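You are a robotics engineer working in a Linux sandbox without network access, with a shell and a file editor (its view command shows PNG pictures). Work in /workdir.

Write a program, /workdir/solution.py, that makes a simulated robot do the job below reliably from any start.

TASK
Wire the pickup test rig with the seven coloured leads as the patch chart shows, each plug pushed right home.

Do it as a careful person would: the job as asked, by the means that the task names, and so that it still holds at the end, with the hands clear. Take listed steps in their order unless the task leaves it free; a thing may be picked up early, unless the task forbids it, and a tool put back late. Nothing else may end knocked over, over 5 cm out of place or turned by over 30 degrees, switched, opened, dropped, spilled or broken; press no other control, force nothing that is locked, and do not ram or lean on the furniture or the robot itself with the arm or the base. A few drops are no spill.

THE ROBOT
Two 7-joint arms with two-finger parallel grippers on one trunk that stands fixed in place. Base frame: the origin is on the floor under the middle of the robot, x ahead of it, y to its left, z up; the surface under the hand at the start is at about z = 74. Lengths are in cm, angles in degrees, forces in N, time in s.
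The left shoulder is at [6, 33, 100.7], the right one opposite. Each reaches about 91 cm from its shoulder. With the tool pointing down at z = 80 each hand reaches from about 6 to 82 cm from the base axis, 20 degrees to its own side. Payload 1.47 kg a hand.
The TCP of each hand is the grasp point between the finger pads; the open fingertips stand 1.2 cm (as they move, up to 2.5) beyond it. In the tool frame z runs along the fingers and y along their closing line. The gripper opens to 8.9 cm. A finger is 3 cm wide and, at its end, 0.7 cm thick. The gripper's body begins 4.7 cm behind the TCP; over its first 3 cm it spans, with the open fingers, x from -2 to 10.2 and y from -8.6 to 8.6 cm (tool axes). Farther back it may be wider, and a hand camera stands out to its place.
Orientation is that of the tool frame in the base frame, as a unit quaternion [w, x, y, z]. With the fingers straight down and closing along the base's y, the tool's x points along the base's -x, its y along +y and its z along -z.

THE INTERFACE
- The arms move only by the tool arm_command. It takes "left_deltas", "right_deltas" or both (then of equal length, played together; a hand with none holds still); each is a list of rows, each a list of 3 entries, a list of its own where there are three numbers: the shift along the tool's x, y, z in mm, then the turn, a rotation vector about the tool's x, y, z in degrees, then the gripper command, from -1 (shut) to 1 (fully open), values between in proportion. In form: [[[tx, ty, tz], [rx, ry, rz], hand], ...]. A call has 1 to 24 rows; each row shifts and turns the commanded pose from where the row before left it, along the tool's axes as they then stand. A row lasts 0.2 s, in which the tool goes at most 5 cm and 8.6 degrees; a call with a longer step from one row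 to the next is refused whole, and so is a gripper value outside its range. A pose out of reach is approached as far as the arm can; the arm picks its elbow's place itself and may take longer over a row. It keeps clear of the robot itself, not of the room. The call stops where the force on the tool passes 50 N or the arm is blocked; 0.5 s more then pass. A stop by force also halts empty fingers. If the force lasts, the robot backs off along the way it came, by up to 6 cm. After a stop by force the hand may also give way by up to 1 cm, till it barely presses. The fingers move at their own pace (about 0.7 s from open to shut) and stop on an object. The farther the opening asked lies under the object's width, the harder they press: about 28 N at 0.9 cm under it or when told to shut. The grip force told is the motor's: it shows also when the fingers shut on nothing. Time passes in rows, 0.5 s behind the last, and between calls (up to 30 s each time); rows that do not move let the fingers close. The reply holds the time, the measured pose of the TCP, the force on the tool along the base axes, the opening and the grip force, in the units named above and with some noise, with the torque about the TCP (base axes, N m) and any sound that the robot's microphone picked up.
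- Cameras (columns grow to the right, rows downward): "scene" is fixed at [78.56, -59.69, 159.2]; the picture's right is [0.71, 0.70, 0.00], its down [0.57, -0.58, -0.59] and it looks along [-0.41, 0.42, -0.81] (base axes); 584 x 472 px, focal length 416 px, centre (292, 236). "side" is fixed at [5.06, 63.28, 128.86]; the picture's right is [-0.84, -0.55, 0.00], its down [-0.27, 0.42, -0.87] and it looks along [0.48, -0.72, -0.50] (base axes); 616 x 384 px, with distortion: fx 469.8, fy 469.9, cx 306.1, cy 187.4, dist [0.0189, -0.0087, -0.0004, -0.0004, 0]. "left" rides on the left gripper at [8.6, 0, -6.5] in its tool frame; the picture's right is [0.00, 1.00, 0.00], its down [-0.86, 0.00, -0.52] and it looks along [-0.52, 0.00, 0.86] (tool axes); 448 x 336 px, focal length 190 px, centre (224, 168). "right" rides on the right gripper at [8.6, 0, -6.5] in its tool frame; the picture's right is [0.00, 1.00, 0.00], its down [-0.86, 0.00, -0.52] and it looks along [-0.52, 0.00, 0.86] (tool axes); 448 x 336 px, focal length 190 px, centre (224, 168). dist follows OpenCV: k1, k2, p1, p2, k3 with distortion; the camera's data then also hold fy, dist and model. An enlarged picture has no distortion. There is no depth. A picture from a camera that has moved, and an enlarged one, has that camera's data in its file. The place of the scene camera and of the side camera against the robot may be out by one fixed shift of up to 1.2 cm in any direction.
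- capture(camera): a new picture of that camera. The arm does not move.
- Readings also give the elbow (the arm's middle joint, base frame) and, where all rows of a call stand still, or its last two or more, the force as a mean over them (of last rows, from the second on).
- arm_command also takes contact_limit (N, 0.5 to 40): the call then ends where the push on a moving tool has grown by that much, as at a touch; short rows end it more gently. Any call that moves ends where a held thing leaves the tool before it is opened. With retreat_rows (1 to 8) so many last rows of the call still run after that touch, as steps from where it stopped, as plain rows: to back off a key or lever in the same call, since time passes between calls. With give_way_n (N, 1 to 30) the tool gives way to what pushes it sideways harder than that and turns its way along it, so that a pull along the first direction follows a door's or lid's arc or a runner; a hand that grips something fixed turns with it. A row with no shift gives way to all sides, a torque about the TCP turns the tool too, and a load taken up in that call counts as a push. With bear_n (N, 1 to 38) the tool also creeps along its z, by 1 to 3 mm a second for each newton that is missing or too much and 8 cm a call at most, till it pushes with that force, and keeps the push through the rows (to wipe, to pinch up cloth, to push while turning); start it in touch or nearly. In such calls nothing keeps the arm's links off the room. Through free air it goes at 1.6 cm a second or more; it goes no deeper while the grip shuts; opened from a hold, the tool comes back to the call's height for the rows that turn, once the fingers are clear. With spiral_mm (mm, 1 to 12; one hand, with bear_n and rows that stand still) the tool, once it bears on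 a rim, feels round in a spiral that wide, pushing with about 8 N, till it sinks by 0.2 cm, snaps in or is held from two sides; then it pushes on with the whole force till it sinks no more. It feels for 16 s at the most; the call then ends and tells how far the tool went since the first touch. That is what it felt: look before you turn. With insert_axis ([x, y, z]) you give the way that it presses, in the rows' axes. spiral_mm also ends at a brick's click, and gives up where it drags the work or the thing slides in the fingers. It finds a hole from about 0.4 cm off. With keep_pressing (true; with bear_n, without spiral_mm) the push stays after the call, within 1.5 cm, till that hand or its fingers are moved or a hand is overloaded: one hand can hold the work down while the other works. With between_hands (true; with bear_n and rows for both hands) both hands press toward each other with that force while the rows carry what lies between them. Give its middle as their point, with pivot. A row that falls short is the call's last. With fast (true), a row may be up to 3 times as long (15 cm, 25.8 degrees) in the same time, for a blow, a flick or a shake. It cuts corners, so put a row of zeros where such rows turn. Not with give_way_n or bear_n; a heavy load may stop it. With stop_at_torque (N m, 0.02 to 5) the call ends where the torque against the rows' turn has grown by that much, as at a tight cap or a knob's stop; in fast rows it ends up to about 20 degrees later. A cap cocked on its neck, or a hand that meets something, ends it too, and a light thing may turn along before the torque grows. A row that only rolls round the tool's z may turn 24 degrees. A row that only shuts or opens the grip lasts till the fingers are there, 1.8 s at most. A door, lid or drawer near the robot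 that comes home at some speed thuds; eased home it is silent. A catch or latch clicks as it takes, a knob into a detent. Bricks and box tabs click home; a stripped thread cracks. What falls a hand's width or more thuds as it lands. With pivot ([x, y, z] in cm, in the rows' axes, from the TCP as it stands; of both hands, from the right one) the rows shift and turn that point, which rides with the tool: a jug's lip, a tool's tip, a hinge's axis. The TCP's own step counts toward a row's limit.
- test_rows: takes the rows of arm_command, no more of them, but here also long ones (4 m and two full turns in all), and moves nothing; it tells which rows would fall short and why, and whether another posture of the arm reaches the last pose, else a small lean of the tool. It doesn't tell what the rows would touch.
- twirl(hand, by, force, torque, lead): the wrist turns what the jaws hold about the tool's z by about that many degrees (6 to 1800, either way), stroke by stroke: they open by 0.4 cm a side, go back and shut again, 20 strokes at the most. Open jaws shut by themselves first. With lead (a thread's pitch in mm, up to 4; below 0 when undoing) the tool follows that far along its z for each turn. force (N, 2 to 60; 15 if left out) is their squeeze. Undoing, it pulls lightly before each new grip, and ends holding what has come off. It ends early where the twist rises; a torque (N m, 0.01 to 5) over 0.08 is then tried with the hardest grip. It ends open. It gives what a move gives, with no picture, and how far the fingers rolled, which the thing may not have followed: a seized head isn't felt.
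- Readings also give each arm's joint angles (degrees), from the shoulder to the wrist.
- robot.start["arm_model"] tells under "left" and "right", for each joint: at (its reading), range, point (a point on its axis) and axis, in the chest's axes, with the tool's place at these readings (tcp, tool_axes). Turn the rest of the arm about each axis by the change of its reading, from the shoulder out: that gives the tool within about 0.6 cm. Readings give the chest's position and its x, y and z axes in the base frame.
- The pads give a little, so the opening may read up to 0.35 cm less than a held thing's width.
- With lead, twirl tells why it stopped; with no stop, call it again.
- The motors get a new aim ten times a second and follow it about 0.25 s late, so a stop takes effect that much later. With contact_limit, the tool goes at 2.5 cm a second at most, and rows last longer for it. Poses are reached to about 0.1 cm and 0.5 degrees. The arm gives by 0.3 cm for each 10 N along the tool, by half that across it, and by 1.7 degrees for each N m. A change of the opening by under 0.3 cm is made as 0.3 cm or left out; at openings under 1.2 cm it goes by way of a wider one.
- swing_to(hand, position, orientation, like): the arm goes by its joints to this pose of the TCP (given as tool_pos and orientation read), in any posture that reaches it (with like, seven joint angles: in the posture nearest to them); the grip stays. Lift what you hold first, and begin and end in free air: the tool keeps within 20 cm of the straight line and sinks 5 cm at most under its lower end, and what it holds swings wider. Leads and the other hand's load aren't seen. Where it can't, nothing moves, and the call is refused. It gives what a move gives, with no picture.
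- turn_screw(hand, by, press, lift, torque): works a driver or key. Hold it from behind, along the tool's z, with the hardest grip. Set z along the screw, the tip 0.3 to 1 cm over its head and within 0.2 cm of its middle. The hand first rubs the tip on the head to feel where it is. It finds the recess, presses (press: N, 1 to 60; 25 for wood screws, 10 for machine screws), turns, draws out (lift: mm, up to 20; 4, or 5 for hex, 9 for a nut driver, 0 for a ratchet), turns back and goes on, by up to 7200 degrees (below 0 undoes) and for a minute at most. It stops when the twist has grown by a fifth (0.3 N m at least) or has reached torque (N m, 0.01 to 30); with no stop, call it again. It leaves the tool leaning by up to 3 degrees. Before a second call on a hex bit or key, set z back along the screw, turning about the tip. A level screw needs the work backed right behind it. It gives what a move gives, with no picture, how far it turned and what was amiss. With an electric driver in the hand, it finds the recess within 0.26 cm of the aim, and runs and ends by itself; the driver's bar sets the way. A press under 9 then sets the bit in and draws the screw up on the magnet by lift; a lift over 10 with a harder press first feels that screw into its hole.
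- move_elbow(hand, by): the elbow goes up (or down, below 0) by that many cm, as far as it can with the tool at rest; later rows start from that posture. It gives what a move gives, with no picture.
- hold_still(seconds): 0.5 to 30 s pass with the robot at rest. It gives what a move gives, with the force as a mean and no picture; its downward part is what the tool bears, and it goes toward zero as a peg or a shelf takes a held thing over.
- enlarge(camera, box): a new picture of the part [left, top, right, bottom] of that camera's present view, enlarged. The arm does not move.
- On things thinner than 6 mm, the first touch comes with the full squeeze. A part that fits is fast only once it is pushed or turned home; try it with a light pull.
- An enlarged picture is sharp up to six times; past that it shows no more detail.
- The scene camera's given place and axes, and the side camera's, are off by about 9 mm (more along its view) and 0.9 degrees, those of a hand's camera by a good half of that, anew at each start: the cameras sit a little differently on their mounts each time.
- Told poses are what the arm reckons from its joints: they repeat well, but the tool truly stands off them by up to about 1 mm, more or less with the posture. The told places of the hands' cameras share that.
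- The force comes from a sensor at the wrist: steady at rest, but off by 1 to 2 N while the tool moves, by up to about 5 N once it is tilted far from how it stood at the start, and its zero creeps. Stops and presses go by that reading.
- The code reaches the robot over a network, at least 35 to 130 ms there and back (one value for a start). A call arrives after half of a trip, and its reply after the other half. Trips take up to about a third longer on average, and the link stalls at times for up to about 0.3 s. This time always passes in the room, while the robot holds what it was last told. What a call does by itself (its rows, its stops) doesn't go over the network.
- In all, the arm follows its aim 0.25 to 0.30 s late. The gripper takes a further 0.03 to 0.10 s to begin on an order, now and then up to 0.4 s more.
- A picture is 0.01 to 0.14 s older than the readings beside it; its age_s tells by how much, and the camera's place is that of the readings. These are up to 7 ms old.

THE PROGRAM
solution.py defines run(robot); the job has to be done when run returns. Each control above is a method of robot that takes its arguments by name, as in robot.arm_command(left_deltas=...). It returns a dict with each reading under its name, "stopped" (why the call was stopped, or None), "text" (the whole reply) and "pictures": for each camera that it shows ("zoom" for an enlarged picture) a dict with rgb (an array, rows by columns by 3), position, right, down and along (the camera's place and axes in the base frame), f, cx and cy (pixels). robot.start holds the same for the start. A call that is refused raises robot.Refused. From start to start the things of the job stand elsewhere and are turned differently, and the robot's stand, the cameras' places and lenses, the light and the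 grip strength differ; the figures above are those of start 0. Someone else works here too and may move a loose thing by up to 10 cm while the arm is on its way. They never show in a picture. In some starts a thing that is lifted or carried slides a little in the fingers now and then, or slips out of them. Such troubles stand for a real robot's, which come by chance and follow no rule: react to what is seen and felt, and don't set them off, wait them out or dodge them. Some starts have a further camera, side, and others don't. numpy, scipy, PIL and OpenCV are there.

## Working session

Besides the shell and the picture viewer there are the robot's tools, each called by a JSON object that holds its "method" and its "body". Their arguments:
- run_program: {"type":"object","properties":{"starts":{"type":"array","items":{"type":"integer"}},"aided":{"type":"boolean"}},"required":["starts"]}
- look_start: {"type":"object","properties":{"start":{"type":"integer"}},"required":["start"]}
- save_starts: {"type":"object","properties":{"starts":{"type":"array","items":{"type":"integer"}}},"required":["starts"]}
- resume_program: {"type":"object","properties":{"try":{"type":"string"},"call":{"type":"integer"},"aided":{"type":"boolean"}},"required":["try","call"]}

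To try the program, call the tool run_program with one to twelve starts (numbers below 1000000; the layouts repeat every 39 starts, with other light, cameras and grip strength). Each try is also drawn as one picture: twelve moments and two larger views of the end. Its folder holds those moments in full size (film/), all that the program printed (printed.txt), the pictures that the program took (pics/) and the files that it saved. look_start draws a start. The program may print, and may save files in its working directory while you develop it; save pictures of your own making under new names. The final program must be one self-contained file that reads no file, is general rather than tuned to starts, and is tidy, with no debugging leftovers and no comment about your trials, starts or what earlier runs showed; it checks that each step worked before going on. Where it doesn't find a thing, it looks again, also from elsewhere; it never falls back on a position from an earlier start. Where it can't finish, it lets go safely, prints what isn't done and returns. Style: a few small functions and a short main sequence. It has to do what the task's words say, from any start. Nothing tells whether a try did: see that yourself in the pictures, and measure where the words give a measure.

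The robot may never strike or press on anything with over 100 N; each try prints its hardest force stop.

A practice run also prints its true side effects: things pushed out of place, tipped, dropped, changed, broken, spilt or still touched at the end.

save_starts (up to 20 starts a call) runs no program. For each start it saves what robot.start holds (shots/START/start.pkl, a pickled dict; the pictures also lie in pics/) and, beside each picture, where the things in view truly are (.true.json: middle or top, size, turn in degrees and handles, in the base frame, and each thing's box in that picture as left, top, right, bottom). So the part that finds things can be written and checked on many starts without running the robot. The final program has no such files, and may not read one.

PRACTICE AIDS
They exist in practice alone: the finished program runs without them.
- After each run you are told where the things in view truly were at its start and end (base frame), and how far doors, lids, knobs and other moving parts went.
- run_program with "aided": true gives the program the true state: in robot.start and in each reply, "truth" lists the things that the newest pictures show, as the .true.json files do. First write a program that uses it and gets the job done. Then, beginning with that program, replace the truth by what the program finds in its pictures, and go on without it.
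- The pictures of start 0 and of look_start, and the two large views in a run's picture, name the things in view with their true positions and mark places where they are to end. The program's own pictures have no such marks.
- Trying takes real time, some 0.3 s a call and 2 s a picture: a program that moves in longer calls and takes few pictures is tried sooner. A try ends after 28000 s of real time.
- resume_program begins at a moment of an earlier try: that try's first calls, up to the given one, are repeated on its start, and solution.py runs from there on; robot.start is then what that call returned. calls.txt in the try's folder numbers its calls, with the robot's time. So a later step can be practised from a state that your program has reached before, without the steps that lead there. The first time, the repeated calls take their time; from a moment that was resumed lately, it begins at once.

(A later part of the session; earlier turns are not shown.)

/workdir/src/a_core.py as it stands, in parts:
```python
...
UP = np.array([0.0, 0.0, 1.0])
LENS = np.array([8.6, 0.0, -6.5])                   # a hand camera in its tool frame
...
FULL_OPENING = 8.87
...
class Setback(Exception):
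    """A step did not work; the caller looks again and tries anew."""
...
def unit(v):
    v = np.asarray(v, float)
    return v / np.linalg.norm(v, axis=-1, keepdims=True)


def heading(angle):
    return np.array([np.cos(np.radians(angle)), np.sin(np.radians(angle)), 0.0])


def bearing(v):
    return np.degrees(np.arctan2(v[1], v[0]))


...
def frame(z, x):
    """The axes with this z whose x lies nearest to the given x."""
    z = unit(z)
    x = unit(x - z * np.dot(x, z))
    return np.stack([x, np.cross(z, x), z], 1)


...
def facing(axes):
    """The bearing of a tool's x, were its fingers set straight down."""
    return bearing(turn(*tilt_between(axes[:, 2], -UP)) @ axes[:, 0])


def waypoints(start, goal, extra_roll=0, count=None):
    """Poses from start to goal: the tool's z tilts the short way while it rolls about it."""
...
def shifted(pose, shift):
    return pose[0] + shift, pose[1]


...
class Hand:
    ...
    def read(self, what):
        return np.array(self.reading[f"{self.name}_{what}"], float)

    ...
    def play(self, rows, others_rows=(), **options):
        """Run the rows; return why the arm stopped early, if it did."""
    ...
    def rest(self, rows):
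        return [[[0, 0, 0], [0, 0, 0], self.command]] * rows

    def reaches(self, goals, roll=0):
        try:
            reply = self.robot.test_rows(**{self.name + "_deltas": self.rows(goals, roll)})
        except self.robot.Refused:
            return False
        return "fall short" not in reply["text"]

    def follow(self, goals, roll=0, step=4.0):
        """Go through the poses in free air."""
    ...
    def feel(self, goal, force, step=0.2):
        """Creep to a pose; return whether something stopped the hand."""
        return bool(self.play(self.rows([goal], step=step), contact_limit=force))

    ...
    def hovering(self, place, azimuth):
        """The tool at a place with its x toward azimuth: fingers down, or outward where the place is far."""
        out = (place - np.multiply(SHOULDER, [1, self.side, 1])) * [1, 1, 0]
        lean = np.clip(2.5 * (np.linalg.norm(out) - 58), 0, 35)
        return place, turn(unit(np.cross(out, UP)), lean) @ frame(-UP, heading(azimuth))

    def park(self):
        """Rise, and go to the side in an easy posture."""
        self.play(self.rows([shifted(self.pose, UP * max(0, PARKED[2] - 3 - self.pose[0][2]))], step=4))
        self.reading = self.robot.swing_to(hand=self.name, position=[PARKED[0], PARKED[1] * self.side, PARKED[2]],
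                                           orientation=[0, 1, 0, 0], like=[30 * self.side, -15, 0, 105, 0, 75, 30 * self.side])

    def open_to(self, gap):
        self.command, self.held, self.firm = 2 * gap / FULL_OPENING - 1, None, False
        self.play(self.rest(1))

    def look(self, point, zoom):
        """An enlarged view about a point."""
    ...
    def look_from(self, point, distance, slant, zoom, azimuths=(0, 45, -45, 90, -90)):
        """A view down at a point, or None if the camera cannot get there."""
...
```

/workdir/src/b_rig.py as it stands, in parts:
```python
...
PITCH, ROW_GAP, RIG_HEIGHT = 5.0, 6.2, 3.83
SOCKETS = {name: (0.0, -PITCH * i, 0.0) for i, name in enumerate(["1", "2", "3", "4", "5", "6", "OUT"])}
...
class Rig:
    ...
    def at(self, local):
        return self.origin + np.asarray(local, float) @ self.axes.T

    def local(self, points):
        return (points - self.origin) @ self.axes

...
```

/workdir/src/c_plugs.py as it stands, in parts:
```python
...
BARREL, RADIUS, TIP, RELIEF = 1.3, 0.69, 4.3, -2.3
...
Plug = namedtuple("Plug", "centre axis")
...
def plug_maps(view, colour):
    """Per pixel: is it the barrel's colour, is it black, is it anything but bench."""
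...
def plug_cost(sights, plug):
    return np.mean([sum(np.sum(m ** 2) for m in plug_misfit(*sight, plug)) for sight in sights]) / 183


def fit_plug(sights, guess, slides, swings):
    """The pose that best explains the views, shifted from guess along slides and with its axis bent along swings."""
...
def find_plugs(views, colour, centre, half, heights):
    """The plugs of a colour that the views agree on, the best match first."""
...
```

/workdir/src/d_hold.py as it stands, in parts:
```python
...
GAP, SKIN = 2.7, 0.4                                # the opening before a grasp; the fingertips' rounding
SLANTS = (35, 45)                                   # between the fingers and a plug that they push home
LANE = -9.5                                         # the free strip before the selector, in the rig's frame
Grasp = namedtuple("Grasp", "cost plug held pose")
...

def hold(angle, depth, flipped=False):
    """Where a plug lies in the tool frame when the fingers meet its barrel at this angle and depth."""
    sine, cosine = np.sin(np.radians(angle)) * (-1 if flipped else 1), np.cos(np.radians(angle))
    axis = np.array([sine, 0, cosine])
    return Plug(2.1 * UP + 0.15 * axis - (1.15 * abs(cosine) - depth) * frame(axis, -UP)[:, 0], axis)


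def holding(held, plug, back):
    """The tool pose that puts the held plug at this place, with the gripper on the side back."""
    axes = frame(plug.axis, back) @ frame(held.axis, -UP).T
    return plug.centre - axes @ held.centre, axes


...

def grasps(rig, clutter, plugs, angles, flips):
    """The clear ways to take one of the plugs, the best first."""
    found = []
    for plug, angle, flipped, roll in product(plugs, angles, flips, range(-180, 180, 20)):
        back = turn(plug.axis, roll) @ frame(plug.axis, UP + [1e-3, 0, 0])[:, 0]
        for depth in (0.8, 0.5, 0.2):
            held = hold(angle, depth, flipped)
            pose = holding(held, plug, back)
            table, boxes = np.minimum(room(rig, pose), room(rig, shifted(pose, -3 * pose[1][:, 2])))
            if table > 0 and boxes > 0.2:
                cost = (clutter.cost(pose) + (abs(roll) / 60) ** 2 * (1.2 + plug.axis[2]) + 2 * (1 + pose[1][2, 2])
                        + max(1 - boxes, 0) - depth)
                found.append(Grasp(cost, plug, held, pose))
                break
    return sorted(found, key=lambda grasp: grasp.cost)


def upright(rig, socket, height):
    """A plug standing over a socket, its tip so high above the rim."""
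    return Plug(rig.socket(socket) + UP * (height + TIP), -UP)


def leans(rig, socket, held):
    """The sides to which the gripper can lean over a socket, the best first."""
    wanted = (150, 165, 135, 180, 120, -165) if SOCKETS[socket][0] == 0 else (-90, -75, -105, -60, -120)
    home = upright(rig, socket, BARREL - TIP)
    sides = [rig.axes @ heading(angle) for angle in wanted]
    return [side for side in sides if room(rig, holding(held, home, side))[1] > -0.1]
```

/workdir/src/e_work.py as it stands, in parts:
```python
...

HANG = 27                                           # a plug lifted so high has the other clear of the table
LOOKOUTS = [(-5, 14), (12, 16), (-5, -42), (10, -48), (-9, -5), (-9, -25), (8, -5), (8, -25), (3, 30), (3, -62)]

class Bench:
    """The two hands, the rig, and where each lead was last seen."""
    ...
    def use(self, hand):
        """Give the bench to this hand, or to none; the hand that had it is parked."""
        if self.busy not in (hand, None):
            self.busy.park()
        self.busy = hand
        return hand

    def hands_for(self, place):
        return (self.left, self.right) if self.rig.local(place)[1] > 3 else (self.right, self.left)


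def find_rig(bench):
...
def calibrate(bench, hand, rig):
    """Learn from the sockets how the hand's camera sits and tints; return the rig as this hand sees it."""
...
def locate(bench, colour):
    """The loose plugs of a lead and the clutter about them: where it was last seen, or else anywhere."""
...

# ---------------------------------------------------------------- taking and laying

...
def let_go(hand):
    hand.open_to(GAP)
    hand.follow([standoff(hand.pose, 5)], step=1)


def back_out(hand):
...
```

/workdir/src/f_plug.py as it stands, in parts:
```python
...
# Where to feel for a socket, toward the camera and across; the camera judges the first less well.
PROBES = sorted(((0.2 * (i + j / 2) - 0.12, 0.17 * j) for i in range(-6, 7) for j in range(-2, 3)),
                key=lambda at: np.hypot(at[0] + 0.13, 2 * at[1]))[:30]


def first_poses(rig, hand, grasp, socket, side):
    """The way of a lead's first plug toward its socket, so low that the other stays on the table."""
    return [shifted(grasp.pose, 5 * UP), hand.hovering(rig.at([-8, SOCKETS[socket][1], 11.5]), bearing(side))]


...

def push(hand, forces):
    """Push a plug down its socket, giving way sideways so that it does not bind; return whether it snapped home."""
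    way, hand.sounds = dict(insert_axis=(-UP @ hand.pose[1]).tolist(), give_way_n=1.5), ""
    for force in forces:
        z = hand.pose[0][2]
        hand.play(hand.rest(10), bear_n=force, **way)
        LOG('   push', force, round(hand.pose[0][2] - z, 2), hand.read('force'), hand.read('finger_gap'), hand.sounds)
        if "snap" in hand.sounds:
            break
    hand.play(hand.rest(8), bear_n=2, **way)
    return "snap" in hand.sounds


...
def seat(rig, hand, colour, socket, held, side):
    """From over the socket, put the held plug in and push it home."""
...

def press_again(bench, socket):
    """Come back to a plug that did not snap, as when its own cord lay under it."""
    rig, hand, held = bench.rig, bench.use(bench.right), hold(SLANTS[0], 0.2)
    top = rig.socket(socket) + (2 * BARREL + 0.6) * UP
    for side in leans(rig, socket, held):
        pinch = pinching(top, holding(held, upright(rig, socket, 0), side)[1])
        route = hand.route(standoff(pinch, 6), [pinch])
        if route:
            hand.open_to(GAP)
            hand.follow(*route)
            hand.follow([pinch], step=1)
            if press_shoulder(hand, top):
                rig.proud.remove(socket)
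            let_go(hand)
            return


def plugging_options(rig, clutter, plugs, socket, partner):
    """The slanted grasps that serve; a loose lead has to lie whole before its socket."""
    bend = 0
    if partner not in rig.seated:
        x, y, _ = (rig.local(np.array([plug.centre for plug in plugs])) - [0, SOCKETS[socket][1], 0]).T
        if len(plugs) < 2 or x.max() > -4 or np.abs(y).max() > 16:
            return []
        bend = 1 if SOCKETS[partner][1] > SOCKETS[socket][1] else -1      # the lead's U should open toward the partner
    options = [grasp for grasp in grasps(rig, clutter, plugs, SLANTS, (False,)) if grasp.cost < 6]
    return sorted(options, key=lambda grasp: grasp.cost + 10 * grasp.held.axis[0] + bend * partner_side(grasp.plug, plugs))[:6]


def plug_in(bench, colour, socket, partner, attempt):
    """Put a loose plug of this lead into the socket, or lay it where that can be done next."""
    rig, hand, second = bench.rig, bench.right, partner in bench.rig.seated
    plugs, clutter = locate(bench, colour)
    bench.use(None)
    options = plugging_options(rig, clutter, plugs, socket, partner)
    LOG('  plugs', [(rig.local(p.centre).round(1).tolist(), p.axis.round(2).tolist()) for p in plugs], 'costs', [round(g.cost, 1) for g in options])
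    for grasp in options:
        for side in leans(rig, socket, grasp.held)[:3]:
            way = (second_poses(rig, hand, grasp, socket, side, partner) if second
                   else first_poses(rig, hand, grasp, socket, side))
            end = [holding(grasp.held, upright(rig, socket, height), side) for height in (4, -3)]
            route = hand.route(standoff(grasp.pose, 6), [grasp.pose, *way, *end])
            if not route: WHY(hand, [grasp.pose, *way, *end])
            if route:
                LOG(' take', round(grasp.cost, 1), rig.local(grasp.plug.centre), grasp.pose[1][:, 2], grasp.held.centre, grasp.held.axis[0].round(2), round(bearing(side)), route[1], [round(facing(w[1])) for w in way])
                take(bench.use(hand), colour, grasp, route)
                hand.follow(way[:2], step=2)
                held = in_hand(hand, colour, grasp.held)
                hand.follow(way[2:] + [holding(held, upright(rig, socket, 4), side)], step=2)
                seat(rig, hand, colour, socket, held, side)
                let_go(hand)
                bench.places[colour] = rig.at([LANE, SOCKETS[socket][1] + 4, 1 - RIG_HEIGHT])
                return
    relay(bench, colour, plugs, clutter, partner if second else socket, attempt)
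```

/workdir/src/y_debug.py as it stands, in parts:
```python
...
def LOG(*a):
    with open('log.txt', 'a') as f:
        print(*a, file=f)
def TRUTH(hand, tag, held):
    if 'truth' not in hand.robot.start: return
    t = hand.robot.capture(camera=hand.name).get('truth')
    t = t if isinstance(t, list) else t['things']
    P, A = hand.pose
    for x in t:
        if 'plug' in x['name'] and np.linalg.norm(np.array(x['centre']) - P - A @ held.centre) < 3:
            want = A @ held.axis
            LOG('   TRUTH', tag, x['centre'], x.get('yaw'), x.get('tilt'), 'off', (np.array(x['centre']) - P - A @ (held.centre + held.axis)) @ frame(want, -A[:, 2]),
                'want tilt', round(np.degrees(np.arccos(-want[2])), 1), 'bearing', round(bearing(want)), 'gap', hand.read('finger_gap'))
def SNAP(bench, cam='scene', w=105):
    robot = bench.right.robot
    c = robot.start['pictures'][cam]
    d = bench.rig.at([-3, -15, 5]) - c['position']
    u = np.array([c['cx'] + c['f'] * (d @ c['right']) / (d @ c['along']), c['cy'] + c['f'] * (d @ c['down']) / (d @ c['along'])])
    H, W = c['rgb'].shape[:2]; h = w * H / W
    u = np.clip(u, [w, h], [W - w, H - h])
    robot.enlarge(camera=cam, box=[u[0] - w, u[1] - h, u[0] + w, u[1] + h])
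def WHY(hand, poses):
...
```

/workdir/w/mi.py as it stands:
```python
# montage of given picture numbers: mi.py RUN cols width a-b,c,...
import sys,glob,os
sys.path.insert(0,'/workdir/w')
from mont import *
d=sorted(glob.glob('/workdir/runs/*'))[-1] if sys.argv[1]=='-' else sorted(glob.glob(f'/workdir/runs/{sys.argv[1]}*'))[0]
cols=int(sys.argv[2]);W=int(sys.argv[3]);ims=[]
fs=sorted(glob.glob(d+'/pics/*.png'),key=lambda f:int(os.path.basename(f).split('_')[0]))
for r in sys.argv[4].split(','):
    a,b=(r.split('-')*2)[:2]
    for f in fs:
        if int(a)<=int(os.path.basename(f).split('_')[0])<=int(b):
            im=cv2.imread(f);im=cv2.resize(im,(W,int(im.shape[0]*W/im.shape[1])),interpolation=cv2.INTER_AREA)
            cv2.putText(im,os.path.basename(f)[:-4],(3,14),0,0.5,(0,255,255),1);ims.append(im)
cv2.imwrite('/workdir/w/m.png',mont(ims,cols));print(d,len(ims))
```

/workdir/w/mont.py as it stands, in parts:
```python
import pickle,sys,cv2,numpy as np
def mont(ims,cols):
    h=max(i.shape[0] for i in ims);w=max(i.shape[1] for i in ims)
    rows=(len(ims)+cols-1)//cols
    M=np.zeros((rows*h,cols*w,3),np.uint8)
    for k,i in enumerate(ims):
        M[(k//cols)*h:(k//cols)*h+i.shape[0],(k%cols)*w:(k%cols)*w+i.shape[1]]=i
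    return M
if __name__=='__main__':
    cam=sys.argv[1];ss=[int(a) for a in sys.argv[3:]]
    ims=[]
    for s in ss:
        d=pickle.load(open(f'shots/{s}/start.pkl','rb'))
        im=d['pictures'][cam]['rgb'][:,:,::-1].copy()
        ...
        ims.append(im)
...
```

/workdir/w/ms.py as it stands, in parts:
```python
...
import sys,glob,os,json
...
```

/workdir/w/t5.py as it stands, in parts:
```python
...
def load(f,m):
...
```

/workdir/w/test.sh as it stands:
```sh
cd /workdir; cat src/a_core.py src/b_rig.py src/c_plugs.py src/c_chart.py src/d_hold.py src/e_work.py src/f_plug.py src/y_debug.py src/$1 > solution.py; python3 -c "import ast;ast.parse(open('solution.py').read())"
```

```bash
cd /workdir && python3 - <<'EOF'
s=open('src/d_hold.py').read()
s=s.replace('''SLANTS = (35, 45)                                   # between the fingers and a plug that they push home
''','''FIRM = Plug(np.array([0.7, 0, 1.5]), np.array([0.6428, 0, 0.766]))      # the hold that can push a plug home
''')
a=s.index('def hold(angle'); b=s.index('def holding(')
s=s[:a]+'''def hold(angle, depth):
    """Where a plug lies in the tool frame when the fingertips meet its barrel at this angle and depth."""
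    axis = np.array([np.sin(np.radians(angle)), 0, np.cos(np.radians(angle))])
    return Plug(2.1 * UP + 0.15 * axis - (1.15 * abs(axis[2]) - depth) * frame(axis, -UP)[:, 0], axis)


'''+s[b:]
s=s.replace("def grasps(rig, clutter, plugs, angles, flips):","def grasps(rig, clutter, plugs):")
s=s.replace("for plug, angle, flipped, roll in product(plugs, angles, flips, range(-180, 180, 20)):","for plug, angle, roll in product(plugs, (90, 70, 110, 50, 130), range(-180, 180, 20)):")
s=s.replace("hold(angle, depth, flipped)","hold(angle, depth)")
s=s.replace("wanted = (150, 165, 135, 180, 120, -165)","wanted = (135, 150, 120, 105)")
open('src/d_hold.py','w').write(s)

s=open('src/e_work.py').read()
s=s.replace('''HANG = 27                                           # a plug lifted so high has the other clear of the table
''','''HANG = 33                                           # a plug so high over the table has the other hanging free
''')
a=s.index('# ---------------------------------------------------------------- taking and laying')
s=s[:a]+'''# ---------------------------------------------------------------- taking a lead into both hands

def refit(hand, colour, plug, zoom, slides, swings):
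    """The plug as a close look shows it, or None if it isn't there."""
    view = hand.look(plug.centre + plug.axis, zoom)
    sights = [(view, plug_maps(view, colour))]
    found = fit_plug(sights, plug, np.array(slides), np.reshape(swings, (-1, 3)))
    LOG('   refit', round(plug_cost(sights, found), 2), (found.centre - plug.centre) @ frame(plug.axis, hand.pose[1][:, 0]), (found.axis - plug.axis) @ frame(plug.axis, hand.pose[1][:, 0]))
    return found if plug_cost(sights, found) < 0.5 else None


def holds_plug(hand):
    return hand.command == -1 and abs(hand.read("finger_gap") - 2 * RADIUS) < 0.25


def check_grip(hand, colour):
    if not holds_plug(hand):
        raise Setback(f"the {colour} plug is not in the {hand.name} hand")


def standoff(pose, distance):
    return shifted(pose, -distance * pose[1][:, 2])


def in_lane(rig, hand, aside, height):
    """A place over the lane straight before the robot, so far toward the hand's side."""
    return rig.at([LANE, rig.local(rig.origin * [1, 0, 1])[1] + aside * hand.side, height - RIG_HEIGHT])


def dangling(rig, hand):
    """The pose from which a held lead hangs down into the lane."""
    return hand.hovering(in_lane(rig, hand, 6, HANG), 90 * hand.side)


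def take(hand, colour, grasp, route):
    """Look at a lying plug once more from close by, and grasp it."""
    hand.open_to(GAP + 1)
    hand.follow(*route)
    axis, sight = grasp.plug.axis, unit(grasp.plug.centre - hand.pose[0] - hand.pose[1] @ LENS)
    plane = frame(UP if axis[2] == 0 else sight, axis)[:, :2].T
    plug = refit(hand, colour, grasp.plug, 3, plane, plane[1:])
    if not plug:
        raise Setback(f"the {colour} plug has moved")
    hand.open_to(GAP)
    pose = holding(grasp.held, plug, -grasp.pose[1][:, 2])
    hand.follow([standoff(pose, 1.5)], step=1.5)
    if hand.feel(pose, 4):
        hand.follow([shifted(hand.pose, 0.12 * UP)])
    hand.open_to(0)
    check_grip(hand, colour)
    hand.held = grasp.held


def pick_up(bench, colour):
    """Lift a lead by one plug and carry it round the rig into the lane; return the hand that has it."""
    rig = bench.rig
    plugs, clutter = locate(bench, colour)
    bench.use(None)
    for grasp, hand in product(grasps(rig, clutter, plugs)[:12], bench.hands_for(plugs[0].centre)):
        y = rig.local(grasp.plug.centre)[1]
        corner = rig.at([LANE, max(y, 12) if y > 3 else min(y, -45) if y < -37 else y, HANG - RIG_HEIGHT])
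        lifted = hand.hovering(np.r_[grasp.pose[0][:2], corner[2]], facing(grasp.pose[1]))
        way = [shifted(grasp.pose, 8 * UP), lifted, hand.hovering(corner, facing(grasp.pose[1]))]
        route = hand.route(standoff(grasp.pose, 6), [grasp.pose] + way)
        if route:
            LOG(' pick', hand.name, round(grasp.cost, 1), rig.local(grasp.plug.centre), grasp.plug.axis, grasp.held.axis, grasp.pose[1][:, 2])
            take(bench.use(hand), colour, grasp, route)
            hand.follow(way, step=2.5)
            bench.places[colour] = in_lane(rig, hand, 0, 1)
            return hand
    raise Setback(f"no hand can take the {colour} lead")


def dangle(rig, holder):
    """Let the lead hang from this hand alone."""
    other = holder.other
    if holds_plug(other):
        other.follow([holding(FIRM, Plug(in_lane(rig, other, 7, HANG - 13), -UP), heading(90 * other.side))], step=2.5)
    route = holder.route(dangling(rig, holder))
    if not route:
        raise Setback(f"the {holder.name} hand cannot bring the lead to the lane")
    holder.follow(*route, step=2.5)
    other.open_to(FULL_OPENING)


def catch(rig, hand, colour):
    """Take the hanging plug deep between the fingers."""
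    place, back = in_lane(rig, hand, 0, HANG - 22), heading(90 * hand.side)
    leans = [angle * hand.side for angle in (55, 125, 90)]
    views = [hand.look_from(place, 28, -1.1 * heading(lean), 2.2, (lean,)) for lean in leans]
    plugs = find_plugs([view for view in views if view], colour, place, 9, place[2] + np.arange(-8, 10, 0.5))
    plugs = [plug for plug in plugs if plug.axis[2] < -0.5]
    if not plugs:
        raise Setback(f"the {colour} plug does not hang in sight")
    LOG(' hangs', plugs[0].centre - place, plugs[0].axis)
    TRUTH(hand, 'hanging', plugs[0], True)
    hand.open_to(GAP + 1.5)
    hand.follow([shifted(holding(FIRM, plugs[0], back), 5 * back)])
    across = hand.pose[1][:, 1]
    plug = refit(hand, colour, plugs[0], 3, [plugs[0].axis, across], [across])
    if not plug:
        raise Setback(f"the {colour} plug has moved")
    hand.follow([holding(FIRM, plug, back)], step=1)
    TRUTH(hand, 'before', FIRM)
    hand.open_to(0)
    TRUTH(hand, 'shut', FIRM)
    check_grip(hand, colour)
    hand.held, hand.firm = FIRM, True
'''
open('src/e_work.py','w').write(s)

s=open('src/y_debug.py').read()
a=s.index('def TRUTH'); b=s.index('def SNAP')
s=s[:a]+'''def TRUTH(hand, tag, held, world=False):
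    if not AIDED: return
    t = hand.robot.capture(camera=hand.name).get('truth')
    t = t if isinstance(t, list) else t['things']
    P, A = hand.pose
    c, want = held if world else (P + A @ held.centre, A @ held.axis)
    for x in t:
        if 'plug' in x['name'] and np.linalg.norm(np.array(x['centre']) - c) < 3:
            LOG('   TRUTH', tag, x['centre'], x.get('yaw'), x.get('tilt'), 'off', (np.array(x['centre']) - c - want) @ frame(want, -A[:, 2]),
                'want tilt', round(np.degrees(np.arccos(-want[2])), 1), 'bearing', round(bearing(want)), 'gap', hand.read('finger_gap'))
import pickle
def SAVE(bench, **more):
    hands = {h.name: {k: v for k, v in vars(h).items() if k not in ('robot', 'other', 'reading')} for h in (bench.left, bench.right)}
    for h in hands.values(): h['held'] = h['held'] and tuple(h['held'])
    t = bench.right.robot.capture(camera='right')['t']
    LOG('SAVED', t)
    pickle.dump(dict(hands=hands, rig=vars(bench.rig), places=bench.places, cam=CAM, more=more), open(f'state_{t:.1f}.pkl', 'wb'))
def LOAD(robot, path):
    d = pickle.load(open(path, 'rb')); CAM.update(d['cam'])
    bench = Bench.__new__(Bench); bench.left, bench.right = Hand(robot, 'left'), Hand(robot, 'right')
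    bench.left.other, bench.right.other = bench.right, bench.left
    for h in (bench.left, bench.right):
        vars(h).update(d['hands'][h.name]); h.held = h.held and Plug(*h.held)
    bench.rig = Rig(0, 0, 0, 0); vars(bench.rig).update(d['rig']); bench.places, bench.busy = d['places'], None
    return bench, d['more']
CAM = {}
'''+s[b:]
s=s.replace("def SNAP(bench, cam='scene', w=105):","def SNAP(bench, cam='scene', w=120):")
s=s.replace("    c = robot.start['pictures'][cam]\n","    c = CAM.setdefault(cam, robot.start.get('pictures', {}).get(cam))\n")
s=s.replace("d = bench.rig.at([-3, -15, 5])","d = bench.rig.at([-3, -15, 10])")
s=s[:s.index('def WHY')]
open('src/y_debug.py','w').write(s)
EOF
cat > src/z_t5.py <<'EOF'
AIDED = True
def run(robot):
    bench = Bench(robot)
    rig = find_rig(bench)
    calibrate(bench, bench.left, rig)
    rig = bench.rig = calibrate(bench, bench.right, rig)
    SNAP(bench)
    SAVE(bench)
    colour = 'red'
    holder = pick_up(bench, colour)
    for _ in range(2):
        dangle(rig, holder)
        SNAP(bench)
        catch(rig, holder.other, colour)
        holder = holder.other
        SNAP(bench)
        holder.look(holder.pose[0] + holder.pose[1] @ (FIRM.centre + FIRM.axis), 2.4)
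    SAVE(bench)
EOF
sh w/test.sh z_t5.py
```

```text
(no output)
```

{"method": "run_program", "body": {"starts": [0], "aided": true}}

```text
start 0: the program crashed; ended at 60 s after 44 calls; force stops 0; side effects: none; picture: runs/031_start0/film.png
truly, at the start (base frame, cm): green patch lead middle [30.7, 19.5, 74.4]; green plug middle [39.1, 24.6, 74.7], turned -70.0 degrees; green plug middle [40.3, 21.8, 74.7], turned -67.0 degrees; red patch lead middle [32.6, 14.9, 74.3]; red plug middle [42.6, 15.8, 74.7], turned -93.0 degrees; red plug middle [41.8, 11.8, 74.7], turned -96.0 degrees; white patch lead middle [60.1, 26.1, 74.3]; white plug middle [50.8, 29.5, 74.7], turned 82.0 degrees; white plug middle [50.2, 25.4, 74.7], turned 82.0 degrees; purple patch lead middle [65.8, 11.5, 74.3]; purple plug middle [57.4, 16.9, 74.7], turned 69.0 degrees; purple plug middle [55.9, 12.9, 74.7], turned 69.0 degrees; blue patch lead middle [26.7, -38.1, 74.3]; blue plug middle [33.6, -31.0, 74.7], turned -56.0 degrees; blue plug middle [35.9, -34.5, 74.7], turned -56.0 degrees; orange patch lead middle [38.1, -50.1, 74.3]
truly, at the end (base frame, cm): green patch lead middle [30.7, 19.5, 74.4]; green plug middle [39.1, 24.6, 74.7], turned -70.0 degrees; green plug middle [40.3, 21.8, 74.7], turned -67.0 degrees; red patch lead middle [32.6, 14.9, 74.3]; red plug middle [42.6, 15.8, 74.7], turned -93.0 degrees; red plug middle [41.8, 11.8, 74.7], turned -96.0 degrees; white patch lead middle [60.1, 26.1, 74.3]; white plug middle [50.8, 29.5, 74.7], turned 82.0 degrees; white plug middle [50.2, 25.4, 74.7], turned 82.0 degrees; purple patch lead middle [65.8, 11.5, 74.3]; purple plug middle [57.4, 16.9, 74.7], turned 69.0 degrees; purple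 plug middle [55.9, 12.9, 74.7], turned 69.0 degrees; blue patch lead middle [26.7, -38.1, 74.3]; blue plug middle [33.6, -31.0, 74.7], turned -56.0 degrees; blue plug middle [35.9, -34.5, 74.7], turned -56.0 degrees; orange patch lead middle [38.1, -50.1, 74.3]
Traceback (most recent call last):
  File "solution.py", line 1022, in run
    SAVE(bench)
    ~~~~^^^^^^^
  File "solution.py", line 995, in SAVE
    t = bench.right.robot.capture(camera='right')['t']
        ~~~~~~~~~~~~~~~~~~~~~~~~~~~~~~~~~~~~~~~~~^^^^^
KeyError: 't'
```

```bash
cd /workdir && cat $(ls -d runs/* | tail -1)/log.txt; python3 w/ms.py - 3 520 :
```

```text
/workdir/runs/031_start0 1cat: runs/031_start0/log.txt: No such file or directory
```

```bash
cd /workdir && sed -i "s/t = bench.right.robot.capture(camera='right')\['t'\]/t = bench.right.robot.hold_still(seconds=0.5)['t']/" src/y_debug.py && sh w/test.sh z_t5.py
```

```text
(no output)
```

{"method": "run_program", "body": {"starts": [0], "aided": true}}

```text
start 0: the program crashed; ended at 154 s after 118 calls; force stops 0; side effects: tr red lead b is still touched; picture: runs/032_start0/film.png
truly, at the start (base frame, cm): green patch lead middle [30.7, 19.5, 74.4]; green plug middle [39.1, 24.6, 74.7], turned -70.0 degrees; green plug middle [40.3, 21.8, 74.7], turned -67.0 degrees; red patch lead middle [32.6, 14.9, 74.3]; red plug middle [42.6, 15.8, 74.7], turned -93.0 degrees; red plug middle [41.8, 11.8, 74.7], turned -96.0 degrees; white patch lead middle [60.1, 26.1, 74.3]; white plug middle [50.8, 29.5, 74.7], turned 82.0 degrees; white plug middle [50.2, 25.4, 74.7], turned 82.0 degrees; purple patch lead middle [65.8, 11.5, 74.3]; purple plug middle [57.4, 16.9, 74.7], turned 69.0 degrees; purple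 plug middle [55.9, 12.9, 74.7], turned 69.0 degrees; blue patch lead middle [26.7, -38.1, 74.3]; blue plug middle [33.6, -31.0, 74.7], turned -56.0 degrees; blue plug middle [35.9, -34.5, 74.7], turned -56.0 degrees; orange patch lead middle [38.1, -50.1, 74.3]
truly, at the end (base frame, cm): green patch lead middle [30.9, 19.3, 74.3]; green plug middle [39.2, 24.4, 74.7], turned -70.0 degrees; green plug middle [40.5, 21.6, 74.7], turned -65.0 degrees; red patch lead middle [33.3, -0.5, 97.3]; red plug middle [35.2, 0.2, 81.2], turned -19.0 degrees; red plug middle [33.4, -7.4, 104.7], turned -172.0 degrees; white patch lead middle [60.1, 26.1, 74.3]; white plug middle [50.8, 29.5, 74.7], turned 82.0 degrees; white plug middle [50.2, 25.4, 74.7], turned 82.0 degrees; purple patch lead middle [65.8, 11.5, 74.3]; purple plug middle [57.4, 16.9, 74.7], turned 69.0 degrees; purple plug middle [55.9, 12.9, 74.7], turned 69.0 degrees; blue patch lead middle [26.7, -38.1, 74.3]; blue plug middle [33.6, -31.0, 74.7], turned -56.0 degrees; blue plug middle [35.9, -34.5, 74.7], turned -56.0 degrees; orange patch lead middle [38.1, -50.1, 74.3]
Traceback (most recent call last):
  File "solution.py", line 1028, in run
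    catch(rig, holder.other, colour)
    ~~~~~^^^^^^^^^^^^^^^^^^^^^^^^^^^
  File "solution.py", line 818, in catch
    raise Setback(f"the {colour} plug does not hang in sight")
<run_path>.Setback: the red plug does not hang in sight
```

```bash
cd /workdir && cat $(ls -d runs/* | tail -1)/log.txt; python3 w/ms.py - 3 520 :
```

```text
SAVED 62.3
   found red 0.06 0.33 [41.71 15.75 74.69] [ 1.   -0.04 -0.01]
   found red 0.08 0.34 [40.94 11.77 74.68] [ 0.99 -0.11 -0.01]
   found green 0.1 0.31 [39.39 21.28 74.67] [0.92 0.39 0.01]
   found green 0.11 0.31 [38.23 24.13 74.67] [ 0.94  0.35 -0.01]
   found white 0.26 0.47 [51.26 25.11 74.82] [-0.99  0.13  0.05]
   found white 0.26 0.46 [51.84 29.26 74.83] [-0.99  0.13  0.05]
   found red 0.06 0.35 [41.66 15.73 74.66] [ 1.   -0.04  0.  ]
   found red 0.07 0.36 [40.87 11.75 74.66] [ 0.99 -0.11 -0.01]
 pick left -0.2 [-1.32 12.19 -3.14] [ 1.   -0.04  0.  ] [1. 0. 0.] [-0. -0. -1.]
   refit 0.06 [-0.    0.02 -0.16] [-0.  0. -0.]
   found red 0.25 0.31 [33.91 -0.89 78.22] [ 0.04  0.08 -1.  ]
 hangs [ 0.43 -0.9  -6.79] [ 0.04  0.08 -1.  ]
   TRUTH hanging [34.0, -0.7, 77.3] -169.0 5 off [-0.1  -0.08 -0.07] want tilt 5.4 bearing 62 gap 8.87
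   refit 0.14 [ 0.    0.11 -0.02] [-0.   -0.01 -0.  ]
   TRUTH before [34.0, -0.7, 77.3] -169.0 5 off [-0.11 -0.11 -0.06] want tilt 5.6 bearing 58 gap 4.25
   TRUTH shut [34.0, -0.7, 77.3] -169.0 5 off [-0.12 -0.11 -0.06] want tilt 5.6 bearing 58 gap 1.39
/workdir/runs/032_start0 4
```

```bash
cd /workdir && ls runs/032_start0/pics | tr '\n' ' '; python3 w/mi.py - 4 440 70-120
```

```text
000_left.json 000_left.png 000_right.json 000_right.png 000_scene.json 000_scene.png 000_side.json 000_side.png 009_zoom.json 009_zoom.png 016_zoom.json 016_zoom.png 019_zoom.json 019_zoom.png 023_zoom.json 023_zoom.png 026_zoom.json 026_zoom.png 030_zoom.json 030_zoom.png 036_zoom.json 036_zoom.png 041_zoom.json 041_zoom.png 044_zoom.json 044_zoom.png 048_zoom.json 048_zoom.png 052_zoom.json 052_zoom.png 053_zoom.json 053_zoom.png 060_zoom.json 060_zoom.png 064_zoom.json 064_zoom.png 067_zoom.json 067_zoom.png 074_zoom.json 074_zoom.png 078_zoom.json 078_zoom.png 081_zoom.json 081_zoom.png 090_zoom.json 090_zoom.png 101_zoom.json 101_zoom.png 106_zoom.json 106_zoom.png 109_zoom.json 109_zoom.png 113_zoom.json 113_zoom.png 114_right.json 114_right.png 117_zoom.json 117_zoom.png 119_right.json 119_right.png 122_right.json 122_right.png 123_zoom.json 123_zoom.png 124_zoom.json 124_zoom.png 130_zoom.json 130_zoom.png 133_zoom.json 133_zoom.png 136_zoom.json 136_zoom.png 140_zoom.json 140_zoom.png /workdir/runs/032_start0 11
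```

View /workdir/w/m.png

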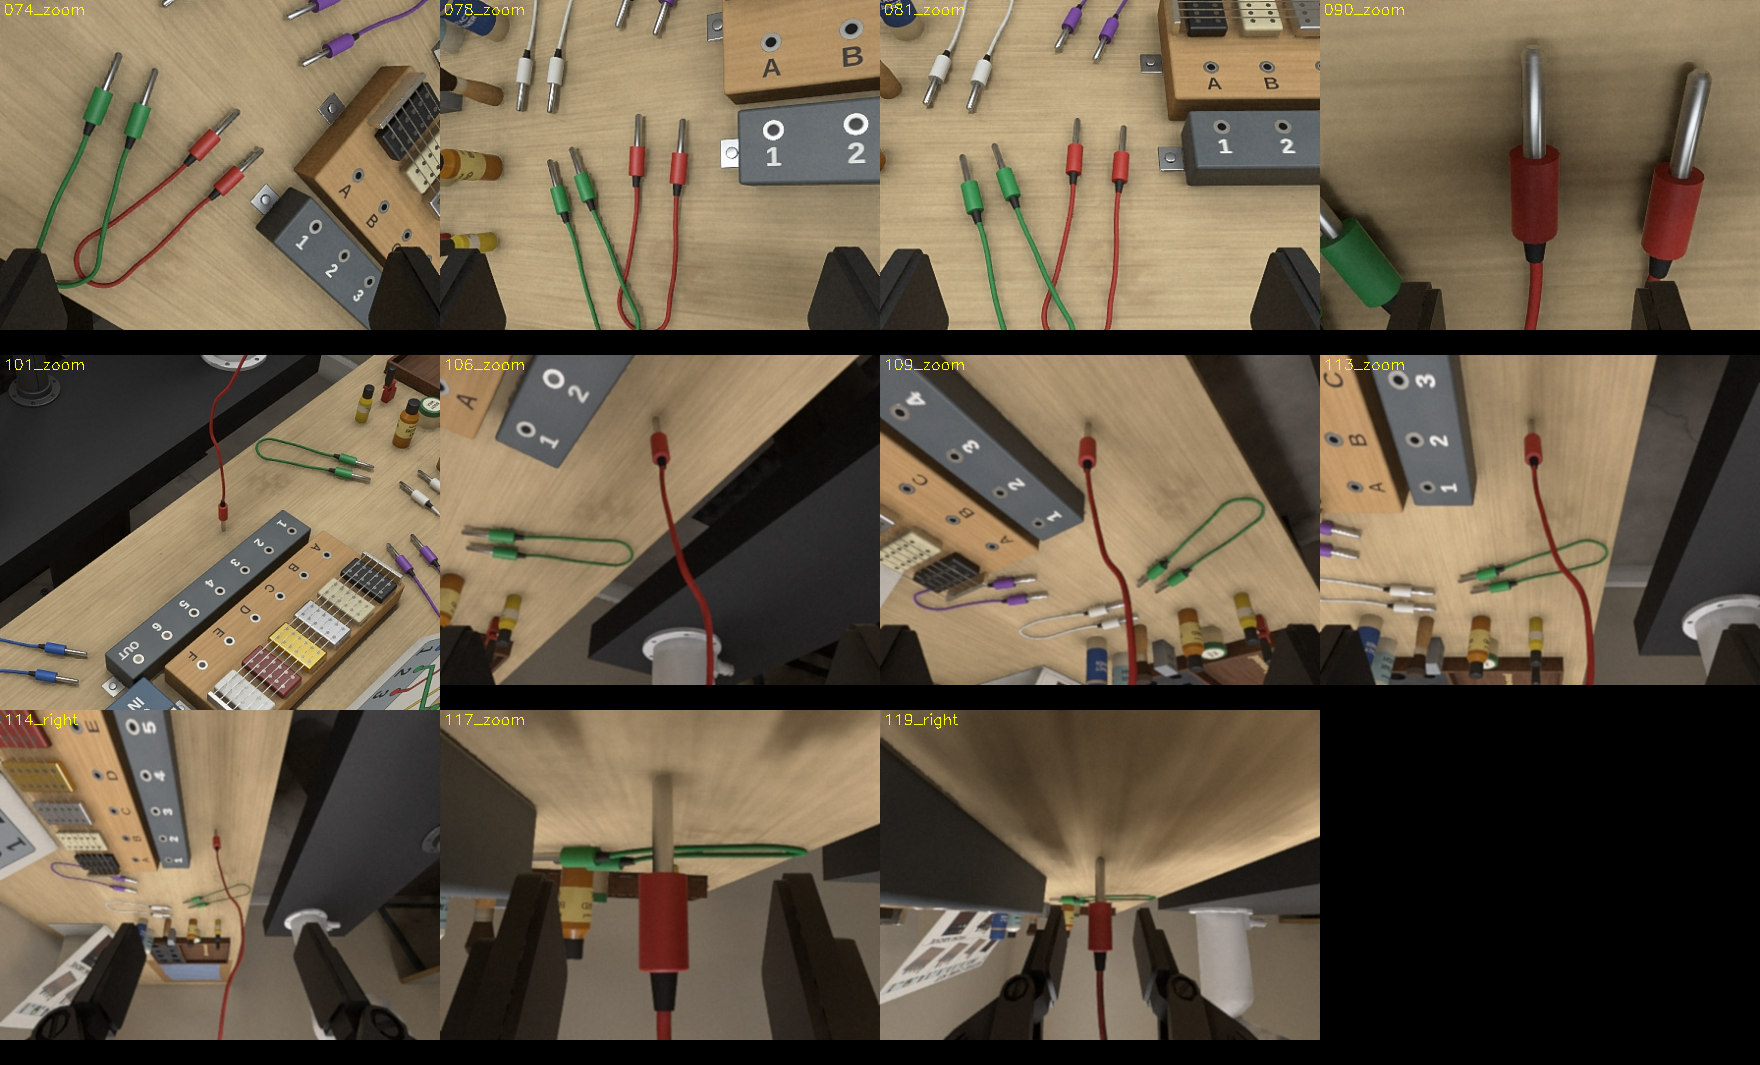

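```bash
cd /workdir && python3 w/mi.py - 3 520 123-140
```

```text
/workdir/runs/032_start0 6
```

View /workdir/w/m.png

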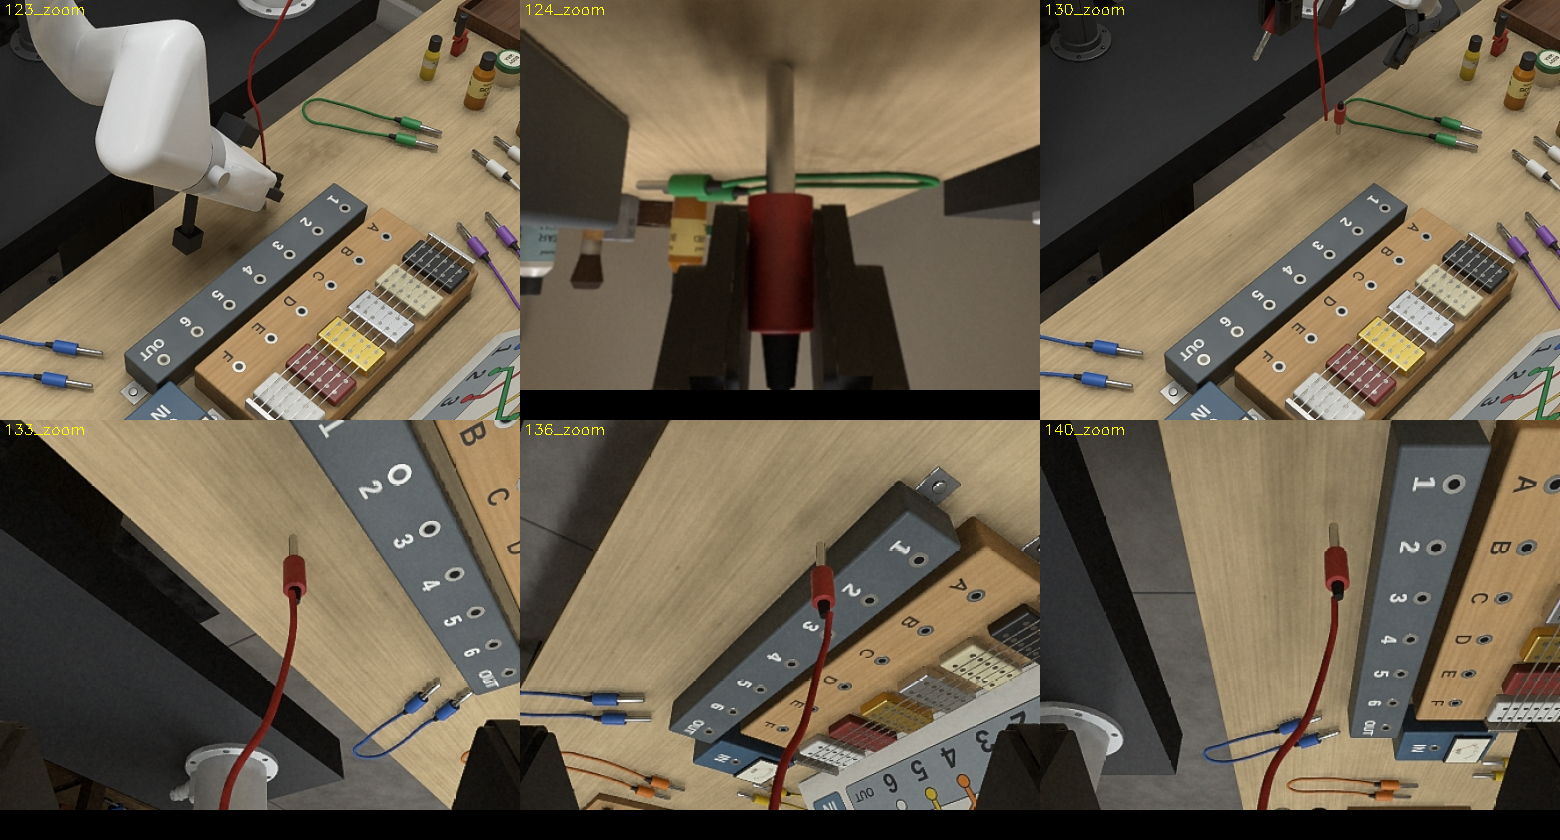

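```bash
cd /workdir && python3 - <<'EOF'
s=open('src/e_work.py').read()
s=s.replace('''HANG = 33                                           # a plug so high over the table has the other hanging free
''','''HANG = 33                                           # a level plug so high over the table has the other's tip on it
''')
a=s.index('def dangling('); b=s.index('def take(')
s=s[:a]+s[b:]
s=s.replace("else y, HANG - RIG_HEIGHT])","else y, HANG + 4 - RIG_HEIGHT])")
a=s.index('def dangle(')
s=s[:a]+'''def dangle(rig, holder):
    """Let the lead hang still from this hand alone: its free plug is set on the table and slowly lifted off."""
    other, length = holder.other, HANG - np.interp(holder.held.axis[2], (-1, 0, 1), (-2.5, 0, 5))
    high, low = (holder.hovering(in_lane(rig, holder, 3, length + lift), 90 * holder.side) for lift in (2, -2.5))
    if holds_plug(other):
        other.follow([holding(FIRM, Plug(in_lane(rig, other, 8, 16), -UP), heading(90 * other.side))], step=2.5)
    route = holder.route(high)
    if not route:
        raise Setback(f"the {holder.name} hand cannot bring the lead to the lane")
    holder.follow(*route, step=2.5)
    if holds_plug(other):
        other.follow([holding(FIRM, Plug(in_lane(rig, other, 3, 8), -UP), heading(90 * other.side))], step=2.5)
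    holder.follow([low], step=1)
    other.open_to(FULL_OPENING)
    holder.play(holder.rest(4))
    holder.follow([high], step=0.25)


def catch(rig, hand, colour):
    """Take the hanging plug deep between the fingers."""
    place, back = in_lane(rig, hand, 0, TIP + 2), heading(90 * hand.side)
    leans = [angle * hand.side for angle in (90, 50, 130)]
    views = [hand.look_from(place, 26, -1.1 * heading(lean), 2.8, (lean,)) for lean in leans]
    plugs = find_plugs([view for view in views if view], colour, place, 7, place[2] + np.arange(-4, 5, 0.5))
    plugs = [plug for plug in plugs if plug.axis[2] < -0.5]
    if not plugs:
        raise Setback(f"the {colour} plug does not hang in sight")
    LOG(' hangs', plugs[0].centre - place, plugs[0].axis)
    for _ in range(3): TRUTH(hand, 'hanging', plugs[0], True)
    hand.open_to(GAP + 1.5)
    pose = holding(FIRM, plugs[0], back)
    hand.follow([shifted(pose, 5 * back)])
    hand.follow([pose], step=1)
    TRUTH(hand, 'before', FIRM)
    hand.open_to(0)
    TRUTH(hand, 'shut', FIRM)
    check_grip(hand, colour)
    hand.held, hand.firm = FIRM, True
'''
open('src/e_work.py','w').write(s)

s=open('src/f_plug.py').read()
a=s.index('def first_poses'); b=s.index('def push(')
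s=s[:a]+'''def carry(bench, left, right):
    """Move both plugs at once to these places, upright, so that the lead stays slack between them."""
    hands = bench.left, bench.right
    goals = [holding(hand.held, Plug(place, -UP), heading(90 * hand.side)) for hand, place in zip(hands, (left, right))]
    count = max(len(hand.rows([goal], step=2.5)) for hand, goal in zip(hands, goals))
    rows = [hand.rows(waypoints(hand.pose, goal, count=count)) + hand.rest(2) for hand, goal in zip(hands, goals)]
    stopped = bench.left.play(*rows)
    if stopped or max(np.linalg.norm(hand.pose[0] - goal[0]) for hand, goal in zip(hands, goals)) > 2:
        raise Setback(f"the hands did not get there: {stopped or 'out of reach'}")


'''+s[b:]
a=s.index('def plugging_options')
s=s[:a]+'''def plug_in(rig, hand, colour, socket):
    """Bring the held plug over its socket, put it in, push it home and let go."""
    for side in leans(rig, socket, FIRM):
        over, home = (holding(hand.held, upright(rig, socket, height), side) for height in (4, -3.3))
        way = [shifted(over, rig.axes @ [-4, 0, 4])] if SOCKETS[socket][0] == 0 else []
        if hand.reaches([*way, over, home]):
            hand.follow([*way, over], step=2)
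            hand.look(hand.pose[0] + hand.pose[1] @ FIRM.centre, 4)
            seat(rig, hand, colour, socket, hand.held, side)
            hand.open_to(GAP)
            hand.follow([standoff(hand.pose, 5)], step=1)
            return
    raise Setback(f"the {hand.name} hand cannot reach socket {socket}")


def wire(bench, colour, near, far):
    """With a plug in each hand: the right one goes into the far socket, then the left one into the near."""
    rig, height = bench.rig, RIG_HEIGHT + TIP + 14
    carry(bench, *(in_lane(rig, hand, 6, height) for hand in (bench.left, bench.right)))
    carry(bench, rig.at([-6, SOCKETS[far][1] + 7, TIP + 12]), upright(rig, far, 14).centre)
    SNAP(bench)
    plug_in(rig, bench.right, colour, far)
    bench.right.park()
    SNAP(bench)
    plug_in(rig, bench.left, colour, near)
    bench.left.park()
    SNAP(bench)
'''
s=s.replace("hand.follow([standoff(hand.pose, 5)], step=1)\n            return\n    raise","hand.follow([standoff(hand.pose, 5)], step=1)\n            return\n    raise")
s=s.replace("PROBES = sorted(((0.2 * (i + j / 2) - 0.12, 0.17 * j)","PROBES = sorted(((0.2 * (i + j / 2), 0.17 * j)").replace("np.hypot(at[0] + 0.13, 2 * at[1])","np.hypot(at[0] + 0.01, 2 * at[1])")
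a=s.index('def press_again'); b=s.index('def plug_in')
s=s[:a]+s[b:]
open('src/f_plug.py','w').write(s)
EOF
ls runs/032_start0/*.pkl; grep -n hold_still runs/032_start0/calls.txt
cat > src/z_t5.py <<'EOF'
AIDED = True
def run(robot):
    bench, _ = LOAD(robot, '/workdir/runs/032_start0/state_62.3.pkl')
    rig = bench.rig; bench.busy = bench.right
    for colour, near, far in [('red', '3', 'A'), ('blue', '1', 'B')]:
        holder = pick_up(bench, colour)
        for _ in range(2):
            dangle(rig, holder)
            catch(rig, holder.other, colour)
            holder = holder.other
        SAVE(bench)
        wire(bench, colour, near, far)
        bench.busy = None
        SAVE(bench)
EOF
sh w/test.sh z_t5.py
```

```text
runs/032_start0/state_62.3.pkl
45:45 62.3 s hold_still
```

{"method": "resume_program", "body": {"try": "032_start0", "call": 45, "aided": true}}

```text
start 0: the program ran to its end; ended at 519 s after 328 calls; force stops 0; side effects: none; picture: runs/033_start0/film.png
truly, at the start (base frame, cm): green patch lead middle [30.7, 19.5, 74.4]; green plug middle [39.1, 24.6, 74.7], turned -70.0 degrees; green plug middle [40.3, 21.8, 74.7], turned -67.0 degrees; red patch lead middle [32.6, 14.9, 74.3]; red plug middle [42.6, 15.8, 74.7], turned -93.0 degrees; red plug middle [41.8, 11.8, 74.7], turned -96.0 degrees; white patch lead middle [60.1, 26.1, 74.3]; white plug middle [50.8, 29.5, 74.7], turned 82.0 degrees; white plug middle [50.2, 25.4, 74.7], turned 82.0 degrees; purple patch lead middle [65.8, 11.5, 74.3]; purple plug middle [57.4, 16.9, 74.7], turned 69.0 degrees; purple plug middle [55.9, 12.9, 74.7], turned 69.0 degrees; blue patch lead middle [26.7, -38.1, 74.3]; blue plug middle [33.6, -31.0, 74.7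], turned -56.0 degrees; blue plug middle [35.9, -34.5, 74.7], turned -56.0 degrees; orange patch lead middle [38.1, -50.1, 74.3]
truly, at the end (base frame, cm): green patch lead middle [31.0, 19.2, 74.3]; green plug middle [39.2, 24.4, 74.7], turned -70.0 degrees; green plug middle [40.6, 21.6, 74.7], turned -65.0 degrees; red patch lead middle [48.6, -2.8, 81.0]; red plug middle [43.0, -6.2, 78.2], turned 33.0 degrees; red plug middle [49.2, 3.7, 78.1], turned -165.0 degrees; white patch lead middle [60.1, 26.1, 74.3]; white plug middle [50.8, 29.5, 74.7], turned 82.0 degrees; white plug middle [50.2, 25.4, 74.7], turned 82.0 degrees; purple patch lead middle [65.8, 11.5, 74.3]; purple plug middle [57.4, 16.9, 74.7], turned 69.0 degrees; purple plug middle [55.9, 12.9, 74.7], turned 69.0 degrees; blue patch lead middle [43.9, -2.0, 85.1]; blue plug middle [43.0, 3.8, 78.1], turned 36.0 degrees; blue plug middle [49.2, -1.3, 78.1], turned -177.0 degrees; orange patch lead middle [38.1, -50.1, 74.3]
```

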